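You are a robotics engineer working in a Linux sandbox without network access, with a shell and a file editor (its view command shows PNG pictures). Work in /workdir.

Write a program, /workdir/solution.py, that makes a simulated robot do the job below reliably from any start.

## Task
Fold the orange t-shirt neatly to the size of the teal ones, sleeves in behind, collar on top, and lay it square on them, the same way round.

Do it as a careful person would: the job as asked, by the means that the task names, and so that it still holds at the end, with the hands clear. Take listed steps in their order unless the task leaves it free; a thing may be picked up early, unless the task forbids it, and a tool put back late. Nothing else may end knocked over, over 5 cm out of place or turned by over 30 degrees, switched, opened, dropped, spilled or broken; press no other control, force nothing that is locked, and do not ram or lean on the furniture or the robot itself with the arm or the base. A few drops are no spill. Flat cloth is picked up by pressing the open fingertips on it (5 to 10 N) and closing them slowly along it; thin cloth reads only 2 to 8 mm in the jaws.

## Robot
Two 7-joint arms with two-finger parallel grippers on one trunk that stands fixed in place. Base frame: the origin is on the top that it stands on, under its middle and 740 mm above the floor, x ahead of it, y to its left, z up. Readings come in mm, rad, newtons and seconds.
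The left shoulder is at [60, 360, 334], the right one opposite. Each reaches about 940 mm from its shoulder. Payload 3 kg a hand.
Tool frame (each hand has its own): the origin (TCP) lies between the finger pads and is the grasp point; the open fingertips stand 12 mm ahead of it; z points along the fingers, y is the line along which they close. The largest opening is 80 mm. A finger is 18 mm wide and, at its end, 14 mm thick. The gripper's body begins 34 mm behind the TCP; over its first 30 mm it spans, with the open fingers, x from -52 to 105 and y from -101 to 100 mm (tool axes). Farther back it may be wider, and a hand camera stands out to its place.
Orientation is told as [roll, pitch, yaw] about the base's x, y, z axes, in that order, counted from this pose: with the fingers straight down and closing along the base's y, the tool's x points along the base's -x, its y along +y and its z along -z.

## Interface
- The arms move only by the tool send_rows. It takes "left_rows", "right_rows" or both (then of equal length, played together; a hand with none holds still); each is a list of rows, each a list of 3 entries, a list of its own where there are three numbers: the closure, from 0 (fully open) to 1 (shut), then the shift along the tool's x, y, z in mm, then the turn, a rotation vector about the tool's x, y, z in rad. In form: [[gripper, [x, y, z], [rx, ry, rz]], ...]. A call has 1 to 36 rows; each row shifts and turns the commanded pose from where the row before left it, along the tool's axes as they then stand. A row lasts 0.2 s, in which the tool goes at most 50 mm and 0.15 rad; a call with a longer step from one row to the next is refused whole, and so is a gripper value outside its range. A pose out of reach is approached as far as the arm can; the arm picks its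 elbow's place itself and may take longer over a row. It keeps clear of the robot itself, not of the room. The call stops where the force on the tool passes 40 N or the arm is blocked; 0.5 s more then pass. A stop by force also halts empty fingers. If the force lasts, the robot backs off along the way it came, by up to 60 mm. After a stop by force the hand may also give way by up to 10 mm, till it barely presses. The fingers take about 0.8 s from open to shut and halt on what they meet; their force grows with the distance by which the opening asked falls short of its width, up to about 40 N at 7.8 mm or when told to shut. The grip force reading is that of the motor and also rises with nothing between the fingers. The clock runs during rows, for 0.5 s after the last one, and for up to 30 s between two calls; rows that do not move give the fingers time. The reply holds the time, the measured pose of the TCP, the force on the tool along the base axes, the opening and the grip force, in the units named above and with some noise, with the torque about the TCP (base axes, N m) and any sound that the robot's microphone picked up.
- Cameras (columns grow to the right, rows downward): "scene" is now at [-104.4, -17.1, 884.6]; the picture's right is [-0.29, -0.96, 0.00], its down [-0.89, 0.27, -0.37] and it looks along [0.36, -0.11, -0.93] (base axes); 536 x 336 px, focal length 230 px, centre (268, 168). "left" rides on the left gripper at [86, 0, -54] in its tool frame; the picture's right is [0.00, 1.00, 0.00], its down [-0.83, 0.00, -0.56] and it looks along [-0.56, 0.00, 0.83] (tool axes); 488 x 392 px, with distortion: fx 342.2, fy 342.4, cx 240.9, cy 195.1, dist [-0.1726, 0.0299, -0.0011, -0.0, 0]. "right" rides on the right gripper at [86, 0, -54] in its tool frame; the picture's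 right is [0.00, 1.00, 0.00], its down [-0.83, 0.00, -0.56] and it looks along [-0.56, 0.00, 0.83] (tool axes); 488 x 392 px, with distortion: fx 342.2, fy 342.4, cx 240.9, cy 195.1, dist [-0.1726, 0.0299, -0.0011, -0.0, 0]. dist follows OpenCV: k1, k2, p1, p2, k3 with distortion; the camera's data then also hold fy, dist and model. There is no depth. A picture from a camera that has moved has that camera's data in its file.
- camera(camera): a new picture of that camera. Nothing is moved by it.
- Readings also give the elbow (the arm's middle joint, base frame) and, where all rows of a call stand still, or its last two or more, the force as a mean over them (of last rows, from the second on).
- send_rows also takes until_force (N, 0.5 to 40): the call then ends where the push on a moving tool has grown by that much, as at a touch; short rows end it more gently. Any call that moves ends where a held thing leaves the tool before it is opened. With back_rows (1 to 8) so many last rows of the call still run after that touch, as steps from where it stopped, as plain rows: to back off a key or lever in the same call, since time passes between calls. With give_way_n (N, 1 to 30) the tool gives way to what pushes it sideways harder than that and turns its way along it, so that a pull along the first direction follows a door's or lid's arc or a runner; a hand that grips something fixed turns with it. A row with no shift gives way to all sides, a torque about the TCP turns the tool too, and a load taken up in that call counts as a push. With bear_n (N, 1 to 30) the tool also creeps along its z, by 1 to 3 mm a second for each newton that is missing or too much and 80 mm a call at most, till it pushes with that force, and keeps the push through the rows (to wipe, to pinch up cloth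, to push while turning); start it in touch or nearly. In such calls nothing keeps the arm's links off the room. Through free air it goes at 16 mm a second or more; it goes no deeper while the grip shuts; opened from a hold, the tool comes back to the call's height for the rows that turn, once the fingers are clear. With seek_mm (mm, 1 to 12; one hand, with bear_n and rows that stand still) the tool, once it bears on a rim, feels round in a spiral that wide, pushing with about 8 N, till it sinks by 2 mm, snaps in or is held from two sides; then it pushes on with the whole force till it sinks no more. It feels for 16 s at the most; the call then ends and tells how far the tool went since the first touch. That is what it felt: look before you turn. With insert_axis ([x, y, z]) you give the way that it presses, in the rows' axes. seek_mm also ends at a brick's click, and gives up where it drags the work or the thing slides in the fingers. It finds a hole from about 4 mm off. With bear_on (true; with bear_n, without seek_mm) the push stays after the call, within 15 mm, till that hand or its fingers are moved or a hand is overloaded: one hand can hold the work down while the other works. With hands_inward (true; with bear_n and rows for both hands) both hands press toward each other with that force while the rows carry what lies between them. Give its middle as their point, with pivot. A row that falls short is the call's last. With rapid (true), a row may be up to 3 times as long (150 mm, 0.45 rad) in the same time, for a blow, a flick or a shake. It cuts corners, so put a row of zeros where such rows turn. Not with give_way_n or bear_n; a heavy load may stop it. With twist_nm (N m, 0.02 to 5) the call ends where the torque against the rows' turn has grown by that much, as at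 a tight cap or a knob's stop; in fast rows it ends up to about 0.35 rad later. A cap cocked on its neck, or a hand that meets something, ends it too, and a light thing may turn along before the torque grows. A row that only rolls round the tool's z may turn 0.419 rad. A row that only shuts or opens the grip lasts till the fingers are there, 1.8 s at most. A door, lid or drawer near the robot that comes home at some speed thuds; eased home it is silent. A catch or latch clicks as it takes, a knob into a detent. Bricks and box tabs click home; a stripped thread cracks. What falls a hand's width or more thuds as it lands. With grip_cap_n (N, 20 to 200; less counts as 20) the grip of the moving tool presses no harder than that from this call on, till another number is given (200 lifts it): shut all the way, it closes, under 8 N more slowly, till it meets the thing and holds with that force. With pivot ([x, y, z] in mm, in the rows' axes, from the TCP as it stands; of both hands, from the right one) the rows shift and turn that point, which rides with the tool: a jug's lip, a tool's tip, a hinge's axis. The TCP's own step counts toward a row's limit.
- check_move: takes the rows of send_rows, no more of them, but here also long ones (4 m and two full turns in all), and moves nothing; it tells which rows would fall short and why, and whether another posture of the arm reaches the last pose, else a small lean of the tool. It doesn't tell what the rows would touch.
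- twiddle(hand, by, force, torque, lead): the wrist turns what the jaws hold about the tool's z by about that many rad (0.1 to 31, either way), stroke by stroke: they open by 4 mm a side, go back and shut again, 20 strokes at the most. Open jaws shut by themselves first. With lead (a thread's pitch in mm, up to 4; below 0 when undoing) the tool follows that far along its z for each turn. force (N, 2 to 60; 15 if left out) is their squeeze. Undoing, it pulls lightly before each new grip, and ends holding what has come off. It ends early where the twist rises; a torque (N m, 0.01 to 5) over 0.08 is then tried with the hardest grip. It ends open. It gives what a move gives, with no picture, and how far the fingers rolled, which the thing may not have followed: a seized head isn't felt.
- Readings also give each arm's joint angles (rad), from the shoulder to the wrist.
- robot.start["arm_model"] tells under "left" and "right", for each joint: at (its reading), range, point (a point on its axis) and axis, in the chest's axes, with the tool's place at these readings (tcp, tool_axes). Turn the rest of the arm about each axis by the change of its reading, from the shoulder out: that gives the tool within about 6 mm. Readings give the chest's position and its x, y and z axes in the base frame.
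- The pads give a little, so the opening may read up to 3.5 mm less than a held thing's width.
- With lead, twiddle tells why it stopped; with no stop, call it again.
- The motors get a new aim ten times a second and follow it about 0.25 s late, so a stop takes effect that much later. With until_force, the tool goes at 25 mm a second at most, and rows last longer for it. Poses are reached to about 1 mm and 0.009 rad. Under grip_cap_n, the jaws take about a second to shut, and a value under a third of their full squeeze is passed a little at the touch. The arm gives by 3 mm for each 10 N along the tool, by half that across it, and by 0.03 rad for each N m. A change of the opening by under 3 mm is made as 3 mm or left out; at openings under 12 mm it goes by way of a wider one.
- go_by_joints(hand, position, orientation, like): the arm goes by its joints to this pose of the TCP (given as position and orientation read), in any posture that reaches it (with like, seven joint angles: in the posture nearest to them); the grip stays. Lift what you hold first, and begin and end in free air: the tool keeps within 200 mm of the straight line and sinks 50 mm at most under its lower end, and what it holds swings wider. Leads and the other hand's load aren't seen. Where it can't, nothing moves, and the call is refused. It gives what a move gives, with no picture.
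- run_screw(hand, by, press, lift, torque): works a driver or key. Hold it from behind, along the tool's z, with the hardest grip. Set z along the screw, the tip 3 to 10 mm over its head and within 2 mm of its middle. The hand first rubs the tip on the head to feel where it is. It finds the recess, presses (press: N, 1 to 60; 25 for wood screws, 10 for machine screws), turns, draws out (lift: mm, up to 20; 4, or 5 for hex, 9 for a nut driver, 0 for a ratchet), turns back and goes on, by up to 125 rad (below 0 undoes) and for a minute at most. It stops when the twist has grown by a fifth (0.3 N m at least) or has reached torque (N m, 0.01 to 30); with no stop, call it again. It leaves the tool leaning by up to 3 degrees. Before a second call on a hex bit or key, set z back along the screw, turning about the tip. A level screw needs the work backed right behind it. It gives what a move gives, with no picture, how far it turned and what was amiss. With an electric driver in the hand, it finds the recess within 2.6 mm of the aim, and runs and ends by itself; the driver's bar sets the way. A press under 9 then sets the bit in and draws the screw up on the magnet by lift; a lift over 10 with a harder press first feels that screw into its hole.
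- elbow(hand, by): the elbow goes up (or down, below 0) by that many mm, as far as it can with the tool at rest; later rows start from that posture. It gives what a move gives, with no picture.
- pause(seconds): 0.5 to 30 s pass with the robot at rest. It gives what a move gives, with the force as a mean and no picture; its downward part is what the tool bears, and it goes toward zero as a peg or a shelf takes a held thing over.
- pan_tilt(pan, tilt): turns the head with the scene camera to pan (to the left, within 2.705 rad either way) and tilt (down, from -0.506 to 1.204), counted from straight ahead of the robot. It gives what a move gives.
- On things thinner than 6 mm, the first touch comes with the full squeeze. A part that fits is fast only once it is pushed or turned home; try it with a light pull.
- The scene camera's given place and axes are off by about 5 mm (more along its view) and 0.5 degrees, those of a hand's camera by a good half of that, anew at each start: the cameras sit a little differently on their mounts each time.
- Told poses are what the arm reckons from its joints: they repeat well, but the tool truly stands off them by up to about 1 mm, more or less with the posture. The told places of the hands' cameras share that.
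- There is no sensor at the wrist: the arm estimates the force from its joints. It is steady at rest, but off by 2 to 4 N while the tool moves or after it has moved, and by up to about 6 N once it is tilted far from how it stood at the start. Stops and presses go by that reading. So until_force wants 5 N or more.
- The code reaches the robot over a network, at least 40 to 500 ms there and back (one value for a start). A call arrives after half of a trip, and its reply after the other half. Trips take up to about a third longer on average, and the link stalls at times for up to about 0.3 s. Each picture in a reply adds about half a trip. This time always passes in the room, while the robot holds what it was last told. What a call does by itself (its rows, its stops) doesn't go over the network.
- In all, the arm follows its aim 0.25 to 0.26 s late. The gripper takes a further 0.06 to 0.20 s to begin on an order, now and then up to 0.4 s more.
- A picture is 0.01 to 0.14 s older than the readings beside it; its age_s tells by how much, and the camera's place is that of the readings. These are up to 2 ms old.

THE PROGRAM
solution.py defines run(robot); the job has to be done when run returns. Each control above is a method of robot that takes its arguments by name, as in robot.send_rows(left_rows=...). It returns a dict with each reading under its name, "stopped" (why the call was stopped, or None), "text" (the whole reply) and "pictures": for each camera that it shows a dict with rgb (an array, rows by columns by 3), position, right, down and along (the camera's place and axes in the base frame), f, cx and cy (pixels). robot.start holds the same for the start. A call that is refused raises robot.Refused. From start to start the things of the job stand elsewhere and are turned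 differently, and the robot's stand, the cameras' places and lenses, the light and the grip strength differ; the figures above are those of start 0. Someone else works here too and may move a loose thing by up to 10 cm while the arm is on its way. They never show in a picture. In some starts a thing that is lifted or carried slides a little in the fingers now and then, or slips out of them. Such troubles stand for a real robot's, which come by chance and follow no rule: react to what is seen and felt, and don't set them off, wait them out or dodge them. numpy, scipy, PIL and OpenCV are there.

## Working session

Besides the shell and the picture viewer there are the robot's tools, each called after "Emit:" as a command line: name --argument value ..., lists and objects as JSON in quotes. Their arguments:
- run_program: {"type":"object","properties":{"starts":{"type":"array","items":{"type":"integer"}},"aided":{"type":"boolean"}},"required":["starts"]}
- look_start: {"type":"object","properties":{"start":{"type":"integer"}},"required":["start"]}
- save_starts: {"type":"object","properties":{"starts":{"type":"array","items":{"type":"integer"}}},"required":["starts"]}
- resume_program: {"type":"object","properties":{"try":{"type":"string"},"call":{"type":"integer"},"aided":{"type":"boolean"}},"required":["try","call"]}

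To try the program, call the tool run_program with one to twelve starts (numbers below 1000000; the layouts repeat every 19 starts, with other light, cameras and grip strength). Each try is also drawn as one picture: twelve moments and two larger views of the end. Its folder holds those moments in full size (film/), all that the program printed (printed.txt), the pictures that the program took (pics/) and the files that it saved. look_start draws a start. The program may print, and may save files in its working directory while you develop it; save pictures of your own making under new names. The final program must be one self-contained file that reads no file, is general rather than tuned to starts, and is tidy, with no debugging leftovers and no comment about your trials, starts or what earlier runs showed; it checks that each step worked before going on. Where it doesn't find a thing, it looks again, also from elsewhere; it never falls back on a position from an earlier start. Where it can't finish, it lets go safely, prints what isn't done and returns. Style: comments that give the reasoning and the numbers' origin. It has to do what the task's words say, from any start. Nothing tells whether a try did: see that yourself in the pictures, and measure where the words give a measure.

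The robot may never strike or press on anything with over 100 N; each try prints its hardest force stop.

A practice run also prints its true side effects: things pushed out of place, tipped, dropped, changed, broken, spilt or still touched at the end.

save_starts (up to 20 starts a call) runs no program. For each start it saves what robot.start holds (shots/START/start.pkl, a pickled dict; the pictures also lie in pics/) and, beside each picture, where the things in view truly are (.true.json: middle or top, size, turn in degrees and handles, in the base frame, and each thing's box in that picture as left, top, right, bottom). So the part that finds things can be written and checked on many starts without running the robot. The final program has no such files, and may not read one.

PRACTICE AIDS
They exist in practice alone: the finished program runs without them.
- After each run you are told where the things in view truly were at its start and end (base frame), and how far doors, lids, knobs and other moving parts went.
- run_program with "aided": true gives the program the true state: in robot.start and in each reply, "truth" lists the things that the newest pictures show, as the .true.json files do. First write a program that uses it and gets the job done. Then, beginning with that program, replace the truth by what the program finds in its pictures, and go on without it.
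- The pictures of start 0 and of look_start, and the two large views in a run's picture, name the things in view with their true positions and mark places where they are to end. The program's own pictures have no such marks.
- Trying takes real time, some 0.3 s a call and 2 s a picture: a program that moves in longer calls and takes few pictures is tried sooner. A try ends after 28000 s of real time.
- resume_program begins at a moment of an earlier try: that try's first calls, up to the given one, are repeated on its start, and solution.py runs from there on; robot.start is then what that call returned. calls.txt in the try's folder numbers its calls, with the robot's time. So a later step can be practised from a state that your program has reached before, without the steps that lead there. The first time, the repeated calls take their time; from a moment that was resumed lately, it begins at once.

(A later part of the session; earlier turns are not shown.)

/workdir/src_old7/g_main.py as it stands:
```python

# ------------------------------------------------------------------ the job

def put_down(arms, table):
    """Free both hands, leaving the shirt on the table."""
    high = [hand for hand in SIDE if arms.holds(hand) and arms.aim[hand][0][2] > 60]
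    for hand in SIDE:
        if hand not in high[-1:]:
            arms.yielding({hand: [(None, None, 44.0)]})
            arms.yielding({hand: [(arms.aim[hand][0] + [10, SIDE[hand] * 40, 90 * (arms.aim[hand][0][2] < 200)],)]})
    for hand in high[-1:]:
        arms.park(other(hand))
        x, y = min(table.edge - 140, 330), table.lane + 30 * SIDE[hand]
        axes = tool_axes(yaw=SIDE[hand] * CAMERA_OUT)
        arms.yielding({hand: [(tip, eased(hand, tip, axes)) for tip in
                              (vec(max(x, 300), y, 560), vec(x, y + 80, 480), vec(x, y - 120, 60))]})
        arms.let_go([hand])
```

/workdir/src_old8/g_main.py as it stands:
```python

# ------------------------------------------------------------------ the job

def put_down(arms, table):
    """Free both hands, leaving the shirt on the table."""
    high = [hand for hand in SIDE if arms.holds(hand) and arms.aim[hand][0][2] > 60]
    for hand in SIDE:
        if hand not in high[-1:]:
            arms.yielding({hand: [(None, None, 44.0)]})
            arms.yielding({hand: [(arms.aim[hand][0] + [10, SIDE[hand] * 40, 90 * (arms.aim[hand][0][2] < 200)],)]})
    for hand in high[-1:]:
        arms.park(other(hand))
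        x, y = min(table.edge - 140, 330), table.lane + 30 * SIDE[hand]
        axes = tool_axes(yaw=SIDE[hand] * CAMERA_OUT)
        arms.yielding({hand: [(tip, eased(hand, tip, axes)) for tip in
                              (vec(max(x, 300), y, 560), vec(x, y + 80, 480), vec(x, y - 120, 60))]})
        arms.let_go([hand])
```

View /tmp/m0.png

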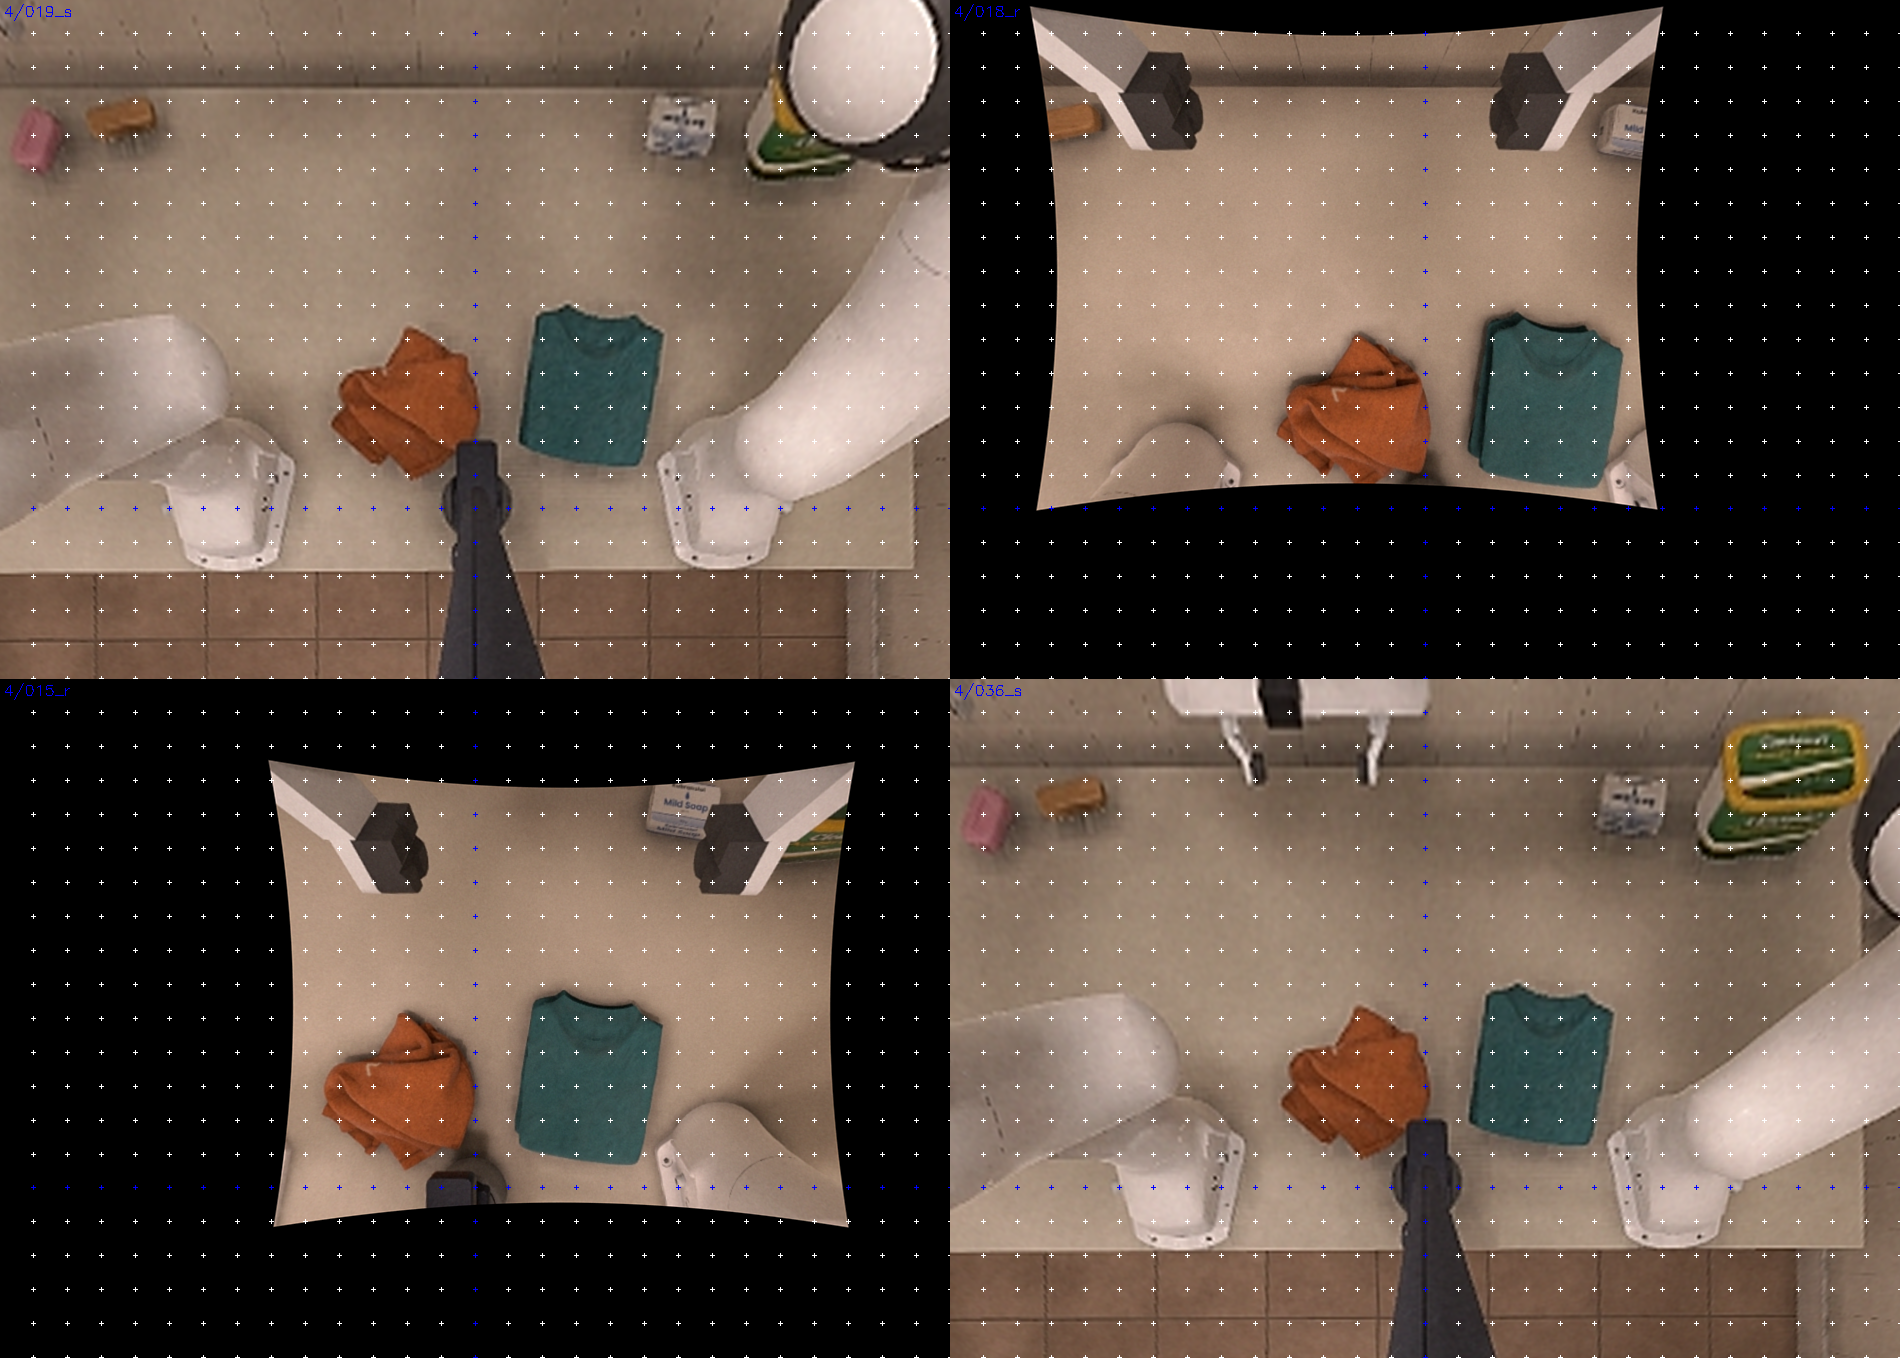

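```bash
cd /workdir/src; ls -la; cat mk.sh t0.py; wc -l *.py; cat g_main.py
```

```text
total 224
drwxr-xr-x  2 agent agent  4096 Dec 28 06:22 .
drwxr-xr-x 17 agent agent  4096 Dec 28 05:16 ..
-rw-r--r--  1 agent agent  4010 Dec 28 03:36 a_base.py
-rw-r--r--  1 agent agent 10400 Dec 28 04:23 b_see.py
-rw-r--r--  1 agent agent 10207 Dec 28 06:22 c_arms.py
-rw-r--r--  1 agent agent 76206 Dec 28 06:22 core.py
-rw-r--r--  1 agent agent 18764 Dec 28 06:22 d_spread.py
-rw-r--r--  1 agent agent 14901 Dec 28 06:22 e_fold.py
-rw-r--r--  1 agent agent 14399 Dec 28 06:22 f_slide.py
-rw-r--r--  1 agent agent  3525 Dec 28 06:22 g_main.py
-rw-r--r--  1 agent agent   121 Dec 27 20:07 mk.sh
-rw-r--r--  1 agent agent     9 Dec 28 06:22 t0.py
-rw-r--r--  1 agent agent   973 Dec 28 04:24 t1.py
-rw-r--r--  1 agent agent  1081 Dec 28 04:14 t10.py
-rw-r--r--  1 agent agent  2638 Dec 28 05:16 t11.py
-rw-r--r--  1 agent agent   284 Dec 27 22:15 t2.py
-rw-r--r--  1 agent agent  1193 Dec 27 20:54 t3.py
-rw-r--r--  1 agent agent  1252 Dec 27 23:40 t4.py
-rw-r--r--  1 agent agent  1289 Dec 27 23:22 t5.py
-rw-r--r--  1 agent agent  1405 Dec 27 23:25 t6.py
-rw-r--r--  1 agent agent   883 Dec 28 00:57 t7.py
-rw-r--r--  1 agent agent   510 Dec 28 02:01 t8.py
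-rw-r--r--  1 agent agent  2300 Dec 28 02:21 t9.py
-rw-r--r--  1 agent agent  1855 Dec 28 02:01 z_dev.py
cd /workdir/src; cat [a-y]_*.py > core.py; cat core.py z_dev.py $1 > ../solution.py; python -m py_compile ../solution.py
LATE=250
   127 a_base.py
   225 b_see.py
   202 c_arms.py
  1517 core.py
   360 d_spread.py
   255 e_fold.py
   255 f_slide.py
    93 g_main.py
     1 t0.py
    23 t1.py
    21 t10.py
    51 t11.py
     8 t2.py
    22 t3.py
    21 t4.py
    24 t5.py
    27 t6.py
    17 t7.py
    11 t8.py
    39 t9.py
    29 z_dev.py
  3328 total

# ------------------------------------------------------------------ the job

TRIES = 5


def put_down(arms, table):
    """Free both hands, leaving the shirt on the table."""
    carrier = [hand for hand in SIDE if arms.holds(hand) and arms.aim[hand][0][2] > 60][-1:]
    for hand in SIDE:
        if hand not in carrier:
            arms.yielding({hand: [(None, None, 44.0)]})
            arms.yielding({hand: [(arms.aim[hand][0] + [10, SIDE[hand] * 40, 90 * (arms.aim[hand][0][2] < 200)],)]})
    for hand in carrier:
        arms.park(other(hand))
        x, y = min(table.edge - 140, 330), table.lane + 30 * SIDE[hand]
        axes = tool_axes(yaw=SIDE[hand] * CAMERA_OUT)
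        arms.yielding({hand: [(tip, eased(hand, tip, axes)) for tip in
                              (vec(max(x, 300), y, 560), vec(x, y + 80, 480), vec(x, y - 120, 60))]})
        arms.yielding({hand: [(None, None, 44.0)]})
        arms.rise(hand)


def fold(arms, table, sliding, anew, last):
    """One try, from a heap to the folded shirt on the pile; returns its faults."""
    spreading, folding = Spreading(arms, table), Folding(arms, table)
    if anew:
        again(arms, spreading.drag_aside)
        table.find_pile()
        log('== aside')
    if sliding.lack() > 0:
        table.cloth_outline = table.find_shirt()[1].outline
        sliding.out_of_lane()
        log('== out')
    spreading.run()
    log('== flat')
    folding.fold_sleeves()
    log('== sleeves')
    sliding.beside(folding.neck)
    error = folding.head_error()
    if norm(error) > 25:  # more than that camera errs: the pile has been moved
        table.find_pile()
        sliding.beside(folding.neck)
        error = folding.head_error()
    log('== beside')
    again(arms, folding.take_shoulders)
    if not folding.lay_lower_half(error) and not last:
        raise Trouble("the shirt's sides do not stay folded in")
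    folding.lay_upper_half()
    folding.stroke(32)
    faults = folding.faults()
    if faults and not any("side" in fault for fault in faults):  # a curl or a wave may need a closer stroke
        folding.stroke(28)
        faults = folding.faults()
    return faults


def run(robot):
    arms = Arms(Spy(robot))
    table = Table(arms)
    sliding = Sliding(arms, table)
    try:
        table.survey()
    except Trouble as trouble:
        print("The shirt is not folded:", trouble)
        return
    log('edge', table.edge, table.free_edge, table.lane, table.pile.middle)
    for tries in range(TRIES):
        last = tries == TRIES - 1 or arms.last["time"] > LATE
        try:
            faults, on_pile = fold(arms, table, sliding, tries > 0, last), True
        except (Trouble, robot.Refused) as trouble:
            faults, on_pile = [str(trouble)], False
            log('TROUBLE', trouble); arms.picture('scene')
            put_down(arms, table)
        log('ATTEMPT', tries, arms.last['time'], faults)
        if last or not faults:
            break
    for fault in faults:
        print("The shirt is not neatly folded on the pile:", fault)
    try:
        if sliding.touched and not on_pile:
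            again(arms, Spreading(arms, table).drag_aside)
            table.cloth_outline = table.find_shirt()[1].outline
            table.find_pile()
        sliding.home(on_pile)
        log('== home')
    except (Trouble, robot.Refused) as trouble:
        print("The pile is not back in its place:", trouble)
        log('TROUBLE', trouble)
        put_down(arms, table)
    for hand in SIDE:
        arms.park(hand)
```

```bash
cd /workdir/src; cat e_fold.py
```

```text
# ----------------------------------------------------------------- folding

CREASE = 89.0  # from the shirt's middle: half a teal shirt's width, less 3 mm that a crease spreads
TAPER = 6.0    # the creases draw together by this much in 90 mm, so that the flaps' lower parts hang shut
SPAN = 130.0   # between the hands at the shoulders
TAUT = 336.0   # from the pile's near edge to hands 155 mm over it, which then draw the hem 30 mm onto it
ROLL = 0.33    # parts the two grippers' bodies at the shoulders and keeps their cameras off the table


class Folding:
    """The shirt lies on its front, collar far: sleeves in, then collar over hem."""

    def __init__(self, arms, table):
        self.arms, self.table = arms, table
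        self.neck = None

    def fold_sleeves(self):
        for side in (-1, 1):
            again(self.arms, self.fold_sleeve, side)
        cloth = self.measure()
        self.table.cloth_outline = cloth.outline
        _, _, across = self.upper_part(cloth, 45, 170)
        log('strip', across.min(), across.max())
        if abs(across).max() > CREASE + 34:
            raise Trouble("a sleeve has fallen back out")

    def measure(self):
        view, cloth = self.table.look("right")
        upper = cloth.points[cloth.points[:, 0] > cloth.points[:, 0].max() - 200]
        self.neck, self.turn, misfit = collar(cloth, upper.mean(0) if self.neck is None else self.neck, AHEAD)
        log('collar', self.neck, self.turn, misfit, view.kite(cloth))
        if view.kite(cloth)[0] is not None:
            raise Trouble("the shirt does not lie on its front")
        if misfit > 7:
            raise Trouble("the collar does not lie flat")
        return cloth

    def upper_part(self, cloth, first, last):
        """The outline between two distances from the collar: as it lies, and down and across."""
        offset = cloth.outline - self.neck
        down, across = -offset @ way(self.turn), offset @ left_of(way(self.turn))
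        part = (down > first) & (down < last)
        return cloth.outline[part], down[part], across[part]

    def fold_sleeve(self, side):
        """The far arm, which has room to lean, turns a sleeve over the back like a page.

        The pinch swings about the crease and comes down 18 mm short, so that the
        shirt stays put; a crease can be drawn in afterwards, but not pushed out.
        """
        arms, hand, cloth = self.arms, "left" if side < 0 else "right", self.measure()
        outline, _, across = self.upper_part(cloth, 112, 140)
        inward, reach = -side * left_of(way(self.turn)), (side * across).max()
        if reach < 150:
            raise Trouble("a sleeve lies under the shirt")
        edge = outline[np.argmax(side * across)]
        log('sleeve', side, reach, edge)
        arms.park(other(hand))
        arms.hover(hand, edge + 14 * inward, inward, 0.0)
        self.table.check_unmoved(hand, cloth, edge)
        arms.scoop(hand, edge + 14 * inward, inward, 40)
        crease, flap = edge + (reach - CREASE) * inward, reach - 30 - CREASE
        axes, arc = arms.aim[hand][1], []

        def held(place, height, angle):
            tip = vec(*place[:2], height)
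            return tip, eased(hand, tip, lean(inward, angle) @ axes, AHEAD)

        for part in np.linspace(0, 1, 7)[1:]:
            radius, angle = flap - 18 * part, np.pi * part
            height = max(radius * np.sin(angle), min(0.45 * flap, 36))
            arc.append(held(crease - radius * np.cos(angle) * inward, height, 0.4 * part))
        # Held high, the crease is a wide loop that spreads once it is let go.
        arms.carry({hand: arc + [held(arc[-1][0], 20, 0.2)]}, 35)
        self.set_crease(hand, side)
        end, leaning = held(arms.aim[hand][0], 28, 0.42)
        arms.yielding({hand: [(end, leaning), (None, None, 30.0), (end + [*(15 * inward), 14], None, 64.0)]})
        tip = end + [*(30 * inward), 100]
        arms.move({hand: [(end + [*(25 * inward), 45],), (tip, eased(hand, tip, axes, AHEAD))]}, slack=50)

    def set_crease(self, hand, side):
        """Draw the held flap in while the other hand watches the crease, 70 and 160 mm from the collar.

        The crease halves the line from where the pinch took the sleeve, some 125 mm
        from the collar and 230 mm away, to where it holds it now.
        """
        arms, ahead = self.arms, way(self.turn)
        outward = side * left_of(ahead)
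        effect = np.array([[0.5, (down - 125) / 230] for down in (70, 160)])
        for _ in range(3):
            view = self.table.view_from(other(hand), *(self.neck - 130 * ahead + 280 * outward), 400, 6)
            cloth = self.table.cloth_in(view)
            creases = vec(*((side * self.upper_part(cloth, down - 12, down + 12)[2]).max(initial=0) for down in (70, 160)))
            excess = creases - [CREASE, CREASE - TAPER]
            if creases.min() < 70:  # the gripper hides one of them
                excess[:] = excess.max()
            log('crease', side, creases)
            if excess.max() < 4:
                return
            pull = np.clip(np.linalg.solve(effect, excess), [0, -20], [45, 20])
            tip = arms.aim[hand][0] + [*(pull[1] * ahead - pull[0] * outward), 0]
            arms.carry({hand: [(tip, eased(hand, tip, arms.aim[hand][1], AHEAD))]}, 20)

    def take_shoulders(self):
        """Straddle the shoulder line just inside each crease, deep enough to catch the flap.

        Rolled, the camera of the hand beside the pile would dip onto it. So that hand
        pinches upright, and rises a little before it makes room for the other.
        """
        arms, table = self.arms, self.table
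        cloth = self.measure()
        ahead, first = way(self.turn), "left" if table.side > 0 else "right"
        second, outward = other(first), table.side * left_of(way(self.turn))
        places = {hand: self.neck - 37 * ahead + side * SPAN / 2 * left_of(ahead) for hand, side in SIDE.items()}

        def rolled(hand, tip, roll):
            axes = lean(SIDE[hand] * left_of(ahead), roll) @ tool_axes(yaw=self.turn + SIDE[hand] * CAMERA_OUT)
            return tip, eased(hand, tip, axes, AHEAD)

        for hand, tip, roll in ((second, (*(places[second] - 90 * outward), 140), ROLL), (first, (*places[first], 130), 0)):
            if not arms.jump(hand, *rolled(hand, tip, roll)):
                raise Trouble("the %s hand can't reach the shoulder" % hand)
        table.check_unmoved(first, cloth, places[first])
        arms.move({first: [((*places[first], 75), rolled(first, (*places[first], 20), 0)[1])]})
        arms.pinch({first: places[first]}, 74)
        arms.carry({first: [((*places[first], 22),), rolled(first, (*(places[first] - 3 * outward), 36), ROLL)]}, 15)
        arms.move({second: [((*places[second], 75), rolled(second, (*places[second], 20), ROLL)[1])]})
        arms.pinch({second: places[second]}, 74)

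    def head_error(self):
        """How far the head's camera misplaces the pile, which a hand has seen from right above."""
        for hand in SIDE:
            self.arms.park(hand)
        teal = Patch(View(self.arms.picture("scene"), PILE_TOP / 2).teal)
        error = Box(teal, self.table.pile.top).middle - self.table.pile.middle if teal.area > 30000 else vec(0, 0)
        log('head error', error, teal.area)
        return error

    def lower_half(self, origin, turn):
        """Where the hem lies and where the sides, as the head sees them."""
        view = View(self.arms.picture("scene"), PILE_TOP + 6)
        along = (PLACES - origin) @ way(turn)
        cloth = Patch(view.orange & (along > -90) & (along < 120))
        if not cloth.area:
            raise Trouble("the hem does not lie on the pile")
        offsets = cloth.points - origin
        hem, sides = np.percentile(offsets @ way(turn), 2), np.percentile(offsets @ left_of(way(turn)), [0.5, 99.5])
        log('lower half', round(hem), sides.round())
        return hem, sides

    def over_pile(self, points, pace, cupped=0.0, tilt=0.0, aside=0.0):
        """Carry the strip along the pile. Points: from its near edge, over its top, and the wrists' least lean."""
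        pile, ahead = self.table.pile, -self.table.pile.top
        origin = vec(*(pile.middle - pile.length / 2 * ahead + aside * left_of(ahead)), PILE_TOP)
        rolls = ROLL + cupped + self.table.side * vec(-0.13, 0.13)  # the wrist nearer to its shoulder needs the room
        self.arms.carry(side_by_side(self.arms, [(x, SPAN / 2, z, least) for x, z, least in points],
                                     origin, heading(ahead), rolls, tilt), pace)

    def lay_lower_half(self, error):
        """Hang the strip, so that its flaps fall shut, and lay its hem half on the pile; tell whether it lies well.

        The hem is set down a little short and drawn up over the pile's edge, which
        flattens it and sets its place. With both flaps shut it is under 190 mm wide.
        If not, it is hung again with the wrists rolled outward, which cups it; and
        a hand 2 mm higher than the other swings it 1 mm to that side.
        """
        arms, pile = self.arms, self.table.pile
        near_edge, x, half = pile.middle + pile.length / 2 * pile.top, arms.aim["left"][0][0], SPAN / 2
        arms.carry(side_by_side(arms, [(x - 5, half, 70), (x - 30, half, 270), (max(x - 60, near_edge[0]), half, 500, 0.45)],
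                                (0, self.neck[1], 0), 0.0, (ROLL, ROLL)))
        short, cupped, tilt = 5.0, 0.0, 10.0 * self.table.side
        for tries in range(5):
            # Leaning far ahead, the wrists keep the elbows from swinging back off the table.
            self.over_pile([(150, 330, 0.4)] * (tries > 0) + [(30 - short, 470, 0.6)] * 3, 36, cupped, tilt, tilt / 3)
            self.over_pile([(15 - short, 458, 0.6)] + [(-short, z, 0.6) for z in (450, 445, 440)]
                           + [(15 - short, 400, 0.55), (70, 345, 0.45)], 30, cupped, tilt, tilt / 3)
            self.over_pile([(200, 235, 0.3), (TAUT, 155, 0.25)], 26)
            hem, sides = self.lower_half(near_edge + error, heading(-pile.top))
            width = np.ptp(sides)
            if width < 192 and abs(sides).max() < 97 and hem < 44:
                if hem < 16:
                    self.over_pile([(TAUT + min(28 - hem, 50), 155, 0.25)], 16)
                return True
            if width > 205 and cupped == 0.5:
                break
            short = min(short + max(hem - 36, 0), 30)
            cupped = min(cupped + 0.35 * (width > 182), 0.5)
            tilt = np.clip(tilt - 1.4 * sides.mean(), -30, 30)
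        return False

    def lay_upper_half(self):
        """The hands come back on an arc about the fold, and slip off the shoulders over the pile's near end."""
        arms = self.arms
        for hand in SIDE:  # an elbow that has swung out would fall lower still
            arms.raise_elbow(hand)
        self.over_pile([(250, 180, 0.25), (205, 160, 0.35), (150, 112, 0.35)], 30)
        self.over_pile([(110, 72, 0.35), (84, 46, 0.35), (66, 33, 0.35)], 24)
        back = vec(*self.table.pile.top, 0)
        arms.yielding({hand: [(arms.aim[hand][0] + 18 * back + [0, 0, 5], None, 60.0, 4), (None,)] for hand in SIDE})
        clear = {hand: arms.aim[hand][0] + [10, side * 20, 110] for hand, side in SIDE.items()}
        arms.yielding({hand: [(tip - [10, side * 17, 55], None, 60.0), (tip, eased(hand, tip, arms.aim[hand][1], AHEAD))]
                       for (hand, side), tip in zip(SIDE.items(), clear.values())})

    def stroke(self, height):
        """The pinches leave the shoulders curled up: two open fingers brush them flat toward the collar."""
        arms, pile = self.arms, self.table.pile
        hand = "right" if self.table.side > 0 else "left"
        arms.park(other(hand))
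        axes = lean(-pile.top, 0.15) @ tool_axes(yaw=heading(pile.top))
        points = [(vec(*(pile.middle + along * pile.top), PILE_TOP + z), axes, 80.0) for along, z in
                  ((0, 110), (0, height + 16), (25, height), (140, height - 4), (140, 110))]
        if arms.jump(hand, *points[0][:2]):
            arms.yielding({hand: points[:4]}, 20)
            arms.yielding({hand: points[4:]})

    def faults(self):
        """What keeps the folded shirt from being neat and square on the pile.

        The limits are the task's (25 mm for size and edges, 15 mm for what sticks
        out), less a few mm for the measure. The hand that saw the pile looks, so that
        its camera's error cancels; each side from outside it, where what hangs down shows.
        """
        table, pile = self.table, self.table.pile
        hand, faults, beyond = "left" if pile.middle[1] > 60 else "right", [], []
        for outward in (pile.side, -pile.side):
            view = table.view_from(hand, *(pile.middle + 180 * outward), 400, PILE_TOP + 10)
            cloth = Patch(view.orange)
            if cloth.area < 20000:
                return ["it does not lie on the pile"]
            along, out = (cloth.points - pile.middle) @ pile.top, (cloth.points - pile.middle) @ outward
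            edge = [out[abs(along - place) < 5].max(initial=0) - HALF[1] for place in range(-90, 81, 10)]
            beyond.append(out.max() - HALF[1])
            log('side', np.round(edge).astype(int).tolist(), round(beyond[-1]))
            if beyond[-1] > 15 or beyond[-1] - np.median(edge) > 16:
                faults.append("something sticks out at a side")
            if np.percentile(edge, 20) < -21:
                faults.append("a side falls short of the pile's")
        view = table.view_from(hand, *pile.middle, 400, PILE_TOP + 18)
        cloth = Patch(view.orange)
        along = (cloth.points - pile.middle) @ pile.top
        ends = vec(np.percentile(along, 99.8) - 117, -np.percentile(along, 0.2) - 110)  # the collar's peaks, the fold
        neck, turn, misfit = collar(cloth, pile.middle, pile.top)
        kite, _ = view.kite(cloth)
        middle = (beyond[0] - beyond[1]) / 2
        log('edges', ends.round(), np.round(beyond), 'collar', round((neck - pile.middle) @ pile.side - middle), round(wrap(turn - heading(pile.top)), 2),
            round(misfit, 1), 'kite', kite is not None and round((kite - pile.middle) @ pile.side - middle), 'teal', view.teal.sum() * 4)
        if not -21 < sum(beyond) < 22 or abs(ends.sum()) > 21:
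            faults.append("it is not the pile's size")
        if ends.min() < -20 or ends.max() > 15 or view.teal.sum() * CELL ** 2 > 7000:
            faults.append("it does not cover the pile")
        if misfit > 4.2 or abs((neck - pile.middle) @ pile.side - middle) > 18 or abs(wrap(turn - heading(pile.top))) > 0.2:
            faults.append("its collar does not lie flat in the middle")
        if kite is None or abs((kite - pile.middle) @ pile.side - middle) > 22:
            faults.append("its front is not smooth and straight")
        return faults
```

```bash
cd /workdir/src; cat a_base.py b_see.py; python -m pyflakes ../solution.py 2>&1 | head
```

```text
import heapq

import cv2
import numpy as np
from scipy import ndimage
from scipy.spatial.transform import Rotation

# Lengths are in mm and angles in rad, in the base frame. A hand's place is
# that of its fingertips, which stand 12 mm ahead of the TCP.
SIDE = {"left": 1, "right": -1}
SHOULDER = {"left": np.array([60.0, 360.0]), "right": np.array([60.0, -360.0])}
TIP = 12.0
DOWN = np.diag([-1.0, 1.0, -1.0])  # tool axes with the fingers straight down
CAMERA_OUT = -np.pi / 2           # times SIDE: the yaw in the middle of the wrist's range


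class Trouble(Exception):
    """A step did not give what the next one needs."""


class Missed(Trouble):
    """A pinch failed before anything was lifted, so the step can begin anew."""


# ---------------------------------------------------------------- geometry

def vec(*values):
    return np.array(values, float)


def norm(v):
    return float(np.linalg.norm(v))


def unit(v):
    return np.asarray(v, float) / max(norm(v), 1e-9)


def heading(v):
    return float(np.arctan2(v[1], v[0]))


def way(angle):
    return vec(np.cos(angle), np.sin(angle))


def left_of(v):
    return vec(-v[1], v[0])


def wrap(angle):
    return (angle + np.pi) % (2 * np.pi) - np.pi


def other(hand):
    return "right" if hand == "left" else "left"


def tool_axes(roll=0.0, pitch=0.0, yaw=0.0):
    return Rotation.from_euler("xyz", [roll, pitch, yaw]).as_matrix() @ DOWN


def lean(toward, angle):
    """The turn that tips the wrist over the fingertips toward a direction."""
    return Rotation.from_rotvec(angle * vec(*left_of(toward), 0)).as_matrix()


def posture(hand, tip, axes):
    """Joint angles with the elbow up, for a wrist that leans in the arm's plane.

    From the arm model: the last joints lie 219 mm behind the fingertips and
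    88 mm aside; upper arm and forearm span 326.6 and 392.8 mm, and their
    offsets at the elbow add 0.255 and 0.467 rad.
    """
    wrist = vec(*tip) - 219 * axes[:, 2] - [*SHOULDER[hand], 334]
    swing = heading(wrist)
    tilt = np.arctan2(-axes[:2, 2] @ way(swing), -axes[2, 2])
    out, up = norm(wrist[:2]) - 88 * np.cos(tilt), wrist[2] + 88 * np.sin(tilt)
    upper, fore, span = 326.6, 392.8, np.hypot(out, up)

    def corner(a, b, opposite):
        return np.arccos(np.clip((a * a + b * b - opposite ** 2) / (2 * a * b), -1, 1))

    q4 = np.pi + 0.467 - corner(upper, fore, span)
    q2 = np.pi / 2 - np.arctan2(up, out) - corner(upper, span, fore) - 0.255
    yaw = heading(-(lean(way(swing), -tilt) @ axes)[:, 0])
    q7 = wrap(SIDE[hand] * (yaw - swing) + np.pi / 4) - np.pi / 4
    return [float(q) for q in (-SIDE[hand] * swing, q2, 0, q4, 0, np.pi - q2 - q4 + tilt, q7)]


def eased(hand, tip, axes, toward=None, least=0.0):
    """Lean the wrist away from the shoulder till the elbow (stop: 3.04) and the wrist (stop: -0.4) have room."""
    if toward is None:
        toward = unit(vec(*tip[:2]) - SHOULDER[hand])
    for angle in np.arange(least, 0.8, 0.03):
        leaning = lean(toward, angle) @ axes
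        joints = posture(hand, tip, leaning)
        if joints[3] < 2.92 and joints[5] > -0.15:
            break
    return leaning


def nearest_x(y):
    """The least x for a low hand at this y, leaning by 0.6 rad.

    The wrist, then 124 mm beyond the fingertips, has to stay 290 mm from the
    shoulder; nearer than 115 mm the gripper's body would meet the head's mast.
    """
    return max(115.0, 60 + np.sqrt(max(290 ** 2 - (360 - abs(y)) ** 2, 0)) - 124)


def trail(height, length):
    """How far behind the hands the end of a dragged cloth lies.

    The hanging part is a catenary, held taut by the friction (0.3) of the part
    that lies.
    """
    lying = np.linspace(1, length, 400)
    a = 0.3 * lying
    i = np.argmin(abs(lying + np.sqrt(height ** 2 + 2 * a * height) - length))
    return lying[i] + a[i] * np.arccosh(1 + height / a[i])


def height_for(distance, length):
    return min(range(40, int(length), 5), key=lambda z: abs(trail(z, length) - distance))


# ------------------------------------------------------------------ seeing

CELL = 2.0                   # mm a cell in the views from above
CORNER = vec(-240.0, -800.0)  # base x, y of cell 0, 0; rows run along x
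CELLS = (500, 830)


def project(picture, points):
    """Pixels of base-frame points; far outside the picture where it can't see them."""
    rays = points - np.asarray(picture["position"])
    depth = rays @ np.asarray(picture["along"])
    x, y = (rays @ np.asarray(picture[k]) / np.maximum(depth, 1e-3) for k in ("right", "down"))
    r2 = np.minimum(x * x + y * y, 99)
    if "dist" in picture:
        k1, k2, p1, p2, k3 = picture["dist"]
        k = 1 + r2 * (k1 + r2 * (k2 + r2 * k3))
        x, y = (x * k + 2 * p1 * x * y + p2 * (r2 + 2 * x * x),
                y * k + 2 * p2 * x * y + p1 * (r2 + 2 * y * y))
    pixels = np.stack([picture["cx"] + picture["f"] * x,
                       picture["cy"] + picture.get("fy", picture["f"]) * y], -1)
    pixels[(depth < 1) | (r2 > (1.3 if "dist" in picture else 9))] = -1e4
    return pixels.astype(np.float32)


def sample(picture, places, height):
    """Colours of a 2-D array of x, y places at a height; black where unseen."""
    points = np.concatenate([places, np.full(places.shape[:-1] + (1,), float(height))], -1)
    pixels = project(picture, points)
    return cv2.remap(picture["rgb"], pixels[..., 0], pixels[..., 1], cv2.INTER_LINEAR).astype(np.float32)


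def disc(radius):
    size = 2 * int(round(radius / CELL)) + 1
    return cv2.getStructuringElement(cv2.MORPH_ELLIPSE, (size, size))


def morph(mask, operation, radius):
    return cv2.morphologyEx(mask.astype(np.uint8), operation, disc(radius)) > 0


def places_of(mask):
    return CORNER + CELL * np.argwhere(mask)


def at(grid, places):
    cells = np.rint((np.asarray(places) - CORNER) / CELL).astype(int)
    cells = np.clip(cells, 0, np.array(CELLS) - 1)
    return grid[cells[..., 0], cells[..., 1]]


PLACES = CORNER + CELL * np.moveaxis(np.indices(CELLS), 0, -1)


class Patch:
    """The largest piece of a mask, with its holes (a print, a shadow) filled."""

    def __init__(self, mask):
        labels, count = ndimage.label(morph(morph(mask, cv2.MORPH_OPEN, 2), cv2.MORPH_CLOSE, 3))
        self.area = 0.0
        self.mask = np.zeros(CELLS, bool)
        if not count:
            return
        self.mask = ndimage.binary_fill_holes(labels == 1 + np.argmax(np.bincount(labels.ravel())[1:]))
        self.points = places_of(self.mask)
        self.area = len(self.points) * CELL ** 2
        self.middle = self.points.mean(0)
        rings, _ = cv2.findContours(self.mask.astype(np.uint8), cv2.RETR_EXTERNAL, cv2.CHAIN_APPROX_NONE)
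        ring = CORNER + CELL * max(rings, key=len)[:, 0, ::-1]
        if np.sum(ring[:, 0] * np.roll(ring[:, 1], -1) - ring[:, 1] * np.roll(ring[:, 0], -1)) < 0:
            ring = ring[::-1]
        ring = ndimage.gaussian_filter1d(ring, 1.0, axis=0, mode="wrap")
        ring = np.vstack([ring, ring[:1]])
        run = np.r_[0, np.cumsum(np.linalg.norm(np.diff(ring, axis=0), axis=1))]
        even = np.arange(0, run[-1], CELL)
        self.outline = np.stack([np.interp(even, run, c) for c in ring.T], -1)  # anticlockwise

    def extreme(self, direction):
        return self.outline[np.argmax(self.outline @ direction)]

    def inward(self, place, radius=45):
        """From a place on the outline toward the cloth around it."""
        near = self.points[np.linalg.norm(self.points - place, axis=1) < radius]
        return unit(near.mean(0) - place)

    def corners(self, least=0.8):
        """Indices into the outline where it turns outward sharply, over 24 mm each way."""
        before = self.outline - np.roll(self.outline, 12, 0)
        after = np.roll(self.outline, -12, 0) - self.outline
        bend = wrap(np.arctan2(after[:, 1], after[:, 0]) - np.arctan2(before[:, 1], before[:, 0]))
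        peak = ndimage.maximum_filter1d(bend, 21, mode="wrap")
        return np.flatnonzero((bend == peak) & (bend > least))


class Box:
    """The rectangle round a folded shirt; `top` points to its collar end.

    It is set by the way that most of the outline runs. Without a guess for
    `top`, that is the short side with the notch and the sloping shoulders.
    """

    def __init__(self, patch, guess=None):
        along = np.roll(patch.outline, -5, 0) - np.roll(patch.outline, 5, 0)
        runs = np.exp(4j * np.arctan2(along[:, 1], along[:, 0]))
        mean = runs.mean()
        for _ in range(3):
            mean = runs[abs(np.angle(runs / mean)) < 1.0].mean()
        sides = [way(np.angle(mean) / 4 + k * np.pi / 2) for k in range(4)]

        def notched(top):
            reach = patch.points @ top
            return np.ptp(reach) - np.count_nonzero(reach > reach.max() - 20) / 10

        self.top = max(sides, key=notched if guess is None else lambda top: top @ guess)
        self.side = -left_of(self.top)
        ends = np.percentile(patch.points @ self.top, [0.2, 99.8])
        flanks = np.percentile(patch.points @ self.side, [0.5, 99.5])
        self.length, self.width = np.ptp(ends) + CELL, np.ptp(flanks) + CELL
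        self.middle = ends.mean() * self.top + flanks.mean() * self.side
        self.fill = patch.area / (self.length * self.width)

    def corners(self):
        return np.array([self.middle + i * self.length / 2 * self.top + j * self.width / 2 * self.side
                         for i, j in ((1, 1), (1, -1), (-1, -1), (-1, 1))])

    def outside(self, place):
        """How far a place lies outside the rectangle (below 0: inside)."""
        offset = np.asarray(place) - self.middle
        return np.maximum(abs(offset @ self.top) - self.length / 2, abs(offset @ self.side) - self.width / 2)


class View:
    """A picture laid flat at one height and sorted by colour.

    Ratios of the channels hardly change with the light. In logs of red to green
    and green to blue, the table has about 0.15, 0.1, the floor 0.3, 0.2, the
    orange cloth 0.65, 0.6 and the teal cloth -0.4, 0.
    """

    def __init__(self, picture, height=3.0):
        self.picture = picture
        self.rgb = sample(picture, PLACES, height)
        self.seen = morph(self.rgb.max(-1) > 0, cv2.MORPH_ERODE, 4)
        red, green, blue = np.moveaxis(np.log(cv2.GaussianBlur(self.rgb, (0, 0), 0.6) + 4), -1, 0)
        self.warmth = red - blue
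        self.light = green
        self.orange = self.seen & (red - green > 0.42) & (self.warmth > 0.8)
        self.teal = self.seen & (red - green < -0.14) & (green - blue > -0.15)
        self.blue = self.seen & (self.warmth < -0.15) & (green - blue < -0.15)

    def kite(self, cloth):
        """The print on the chest: its place, and the way to the hem if its tail shows.

        The kite's two blue panes have about 900 mm2; its thin white tail
        runs from 45 to 75 mm below their middle.
        """
        hull = np.zeros(CELLS, np.uint8)
        cv2.fillConvexPoly(hull, cv2.convexHull(np.argwhere(cloth.mask)[:, ::-1].astype(np.int32)), 1)
        blue = places_of(morph(self.blue & (hull > 0), cv2.MORPH_OPEN, 2))
        if len(blue) < 25:
            return None, None
        middle = blue.mean(0)
        distance = np.linalg.norm(PLACES - middle, axis=-1)
        pale = cv2.morphologyEx(-self.warmth, cv2.MORPH_TOPHAT, disc(6)) > 0.2
        tail = places_of(pale & morph(cloth.mask, cv2.MORPH_ERODE, 4) & (distance > 44) & (distance < 85))
        return middle, unit(tail.mean(0) - middle) if len(tail) > 8 else None

    def far_edge(self):
        """Where the table ends ahead, and whether it ends in free air.

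        The robot stands square to the table, so the edge is a step that most of
        a row shows: to the warmer floor, or else to the shade at a wall's foot.
        """
        x = PLACES[:, 0, 0]
        plain = (self.seen & ~morph(self.orange | self.teal, cv2.MORPH_DILATE, 8)
                 & (abs(PLACES[..., 1]) < 330) & (PLACES[..., 0] > 230))
        both = plain[:-6] & plain[6:]
        rows = np.flatnonzero(both.sum(1) > 80)

        def step(grid):
            return np.array([np.median((grid[r + 6] - grid[r])[both[r]]) for r in rows])

        warmer, darker = step(self.warmth), -step(self.light)
        free = warmer.max() > 0.1
        rise = warmer if free else darker
        strong = np.flatnonzero(rise > 0.6 * rise.max())
        return float(np.mean(x[rows[strong[strong < strong[0] + 8]] + 3])), bool(free)


def stitching(view, cloth):
    """How plainly a line of stitches runs 9 to 24 mm inside each point of the outline.

    Cuffs and the hem have one, folds do not. The darkness of the line against
    its two sides is averaged over 44 mm of the outline.
    """
    along = np.roll(cloth.outline, -5, 0) - np.roll(cloth.outline, 5, 0)
    along /= np.linalg.norm(along, axis=1, keepdims=True) + 1e-9
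    depths = np.arange(5.0, 29.0)
    inside = cloth.outline[:, None] + depths[None, :, None] * (along @ [[0, 1], [-1, 0]])[:, None]
    red = np.log(sample(view.picture, inside, 3)[..., 0] + 4)
    line = np.minimum(red[:, :-8], red[:, 8:]) - red[:, 4:-4]
    line = ndimage.maximum_filter1d(np.clip(line, -0.1, 0.12), 3, axis=1)
    return ndimage.uniform_filter1d(line, 22, axis=0, mode="wrap").max(1)


def collar(cloth, near, ahead):
    """The middle between the collar's peaks, the heading from the hem to it, and the misfit.

    It is sought at the cloth's end in the direction `ahead`, up to 30 mm beside
    `near`. The profile is the flat shirt's: peaks 52 mm from the middle, the neck
    13 mm and the shoulder seams, 125 mm out, 38 mm below them.
    """
    offsets = cloth.points - near
    columns = np.clip(np.rint(offsets @ left_of(ahead) / CELL).astype(int) + 60, 0, 120)
    far = np.full(121, -999.0)
    np.maximum.at(far, columns, offsets @ ahead)
    across = np.arange(-42, 43) * CELL
    profile = -np.interp(abs(across), [0, 20, 38, 51, 62, 125], [13, 12, 7, 0, 12, 38])
    fits = []
    for shift in range(-15, 16):
        seen = far[18 + shift:103 + shift] - profile
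        for slope in np.arange(-0.24, 0.25, 0.02):
            x = np.median(seen - slope * across)
            fits.append((np.minimum(abs(seen - slope * across - x), 25).mean(), x, shift * CELL, slope))
    misfit, x, y, slope = min(fits)
    return near + x * ahead + y * left_of(ahead), heading(ahead) - np.arctan(slope), misfit
python3.13: No module named pyflakes
```

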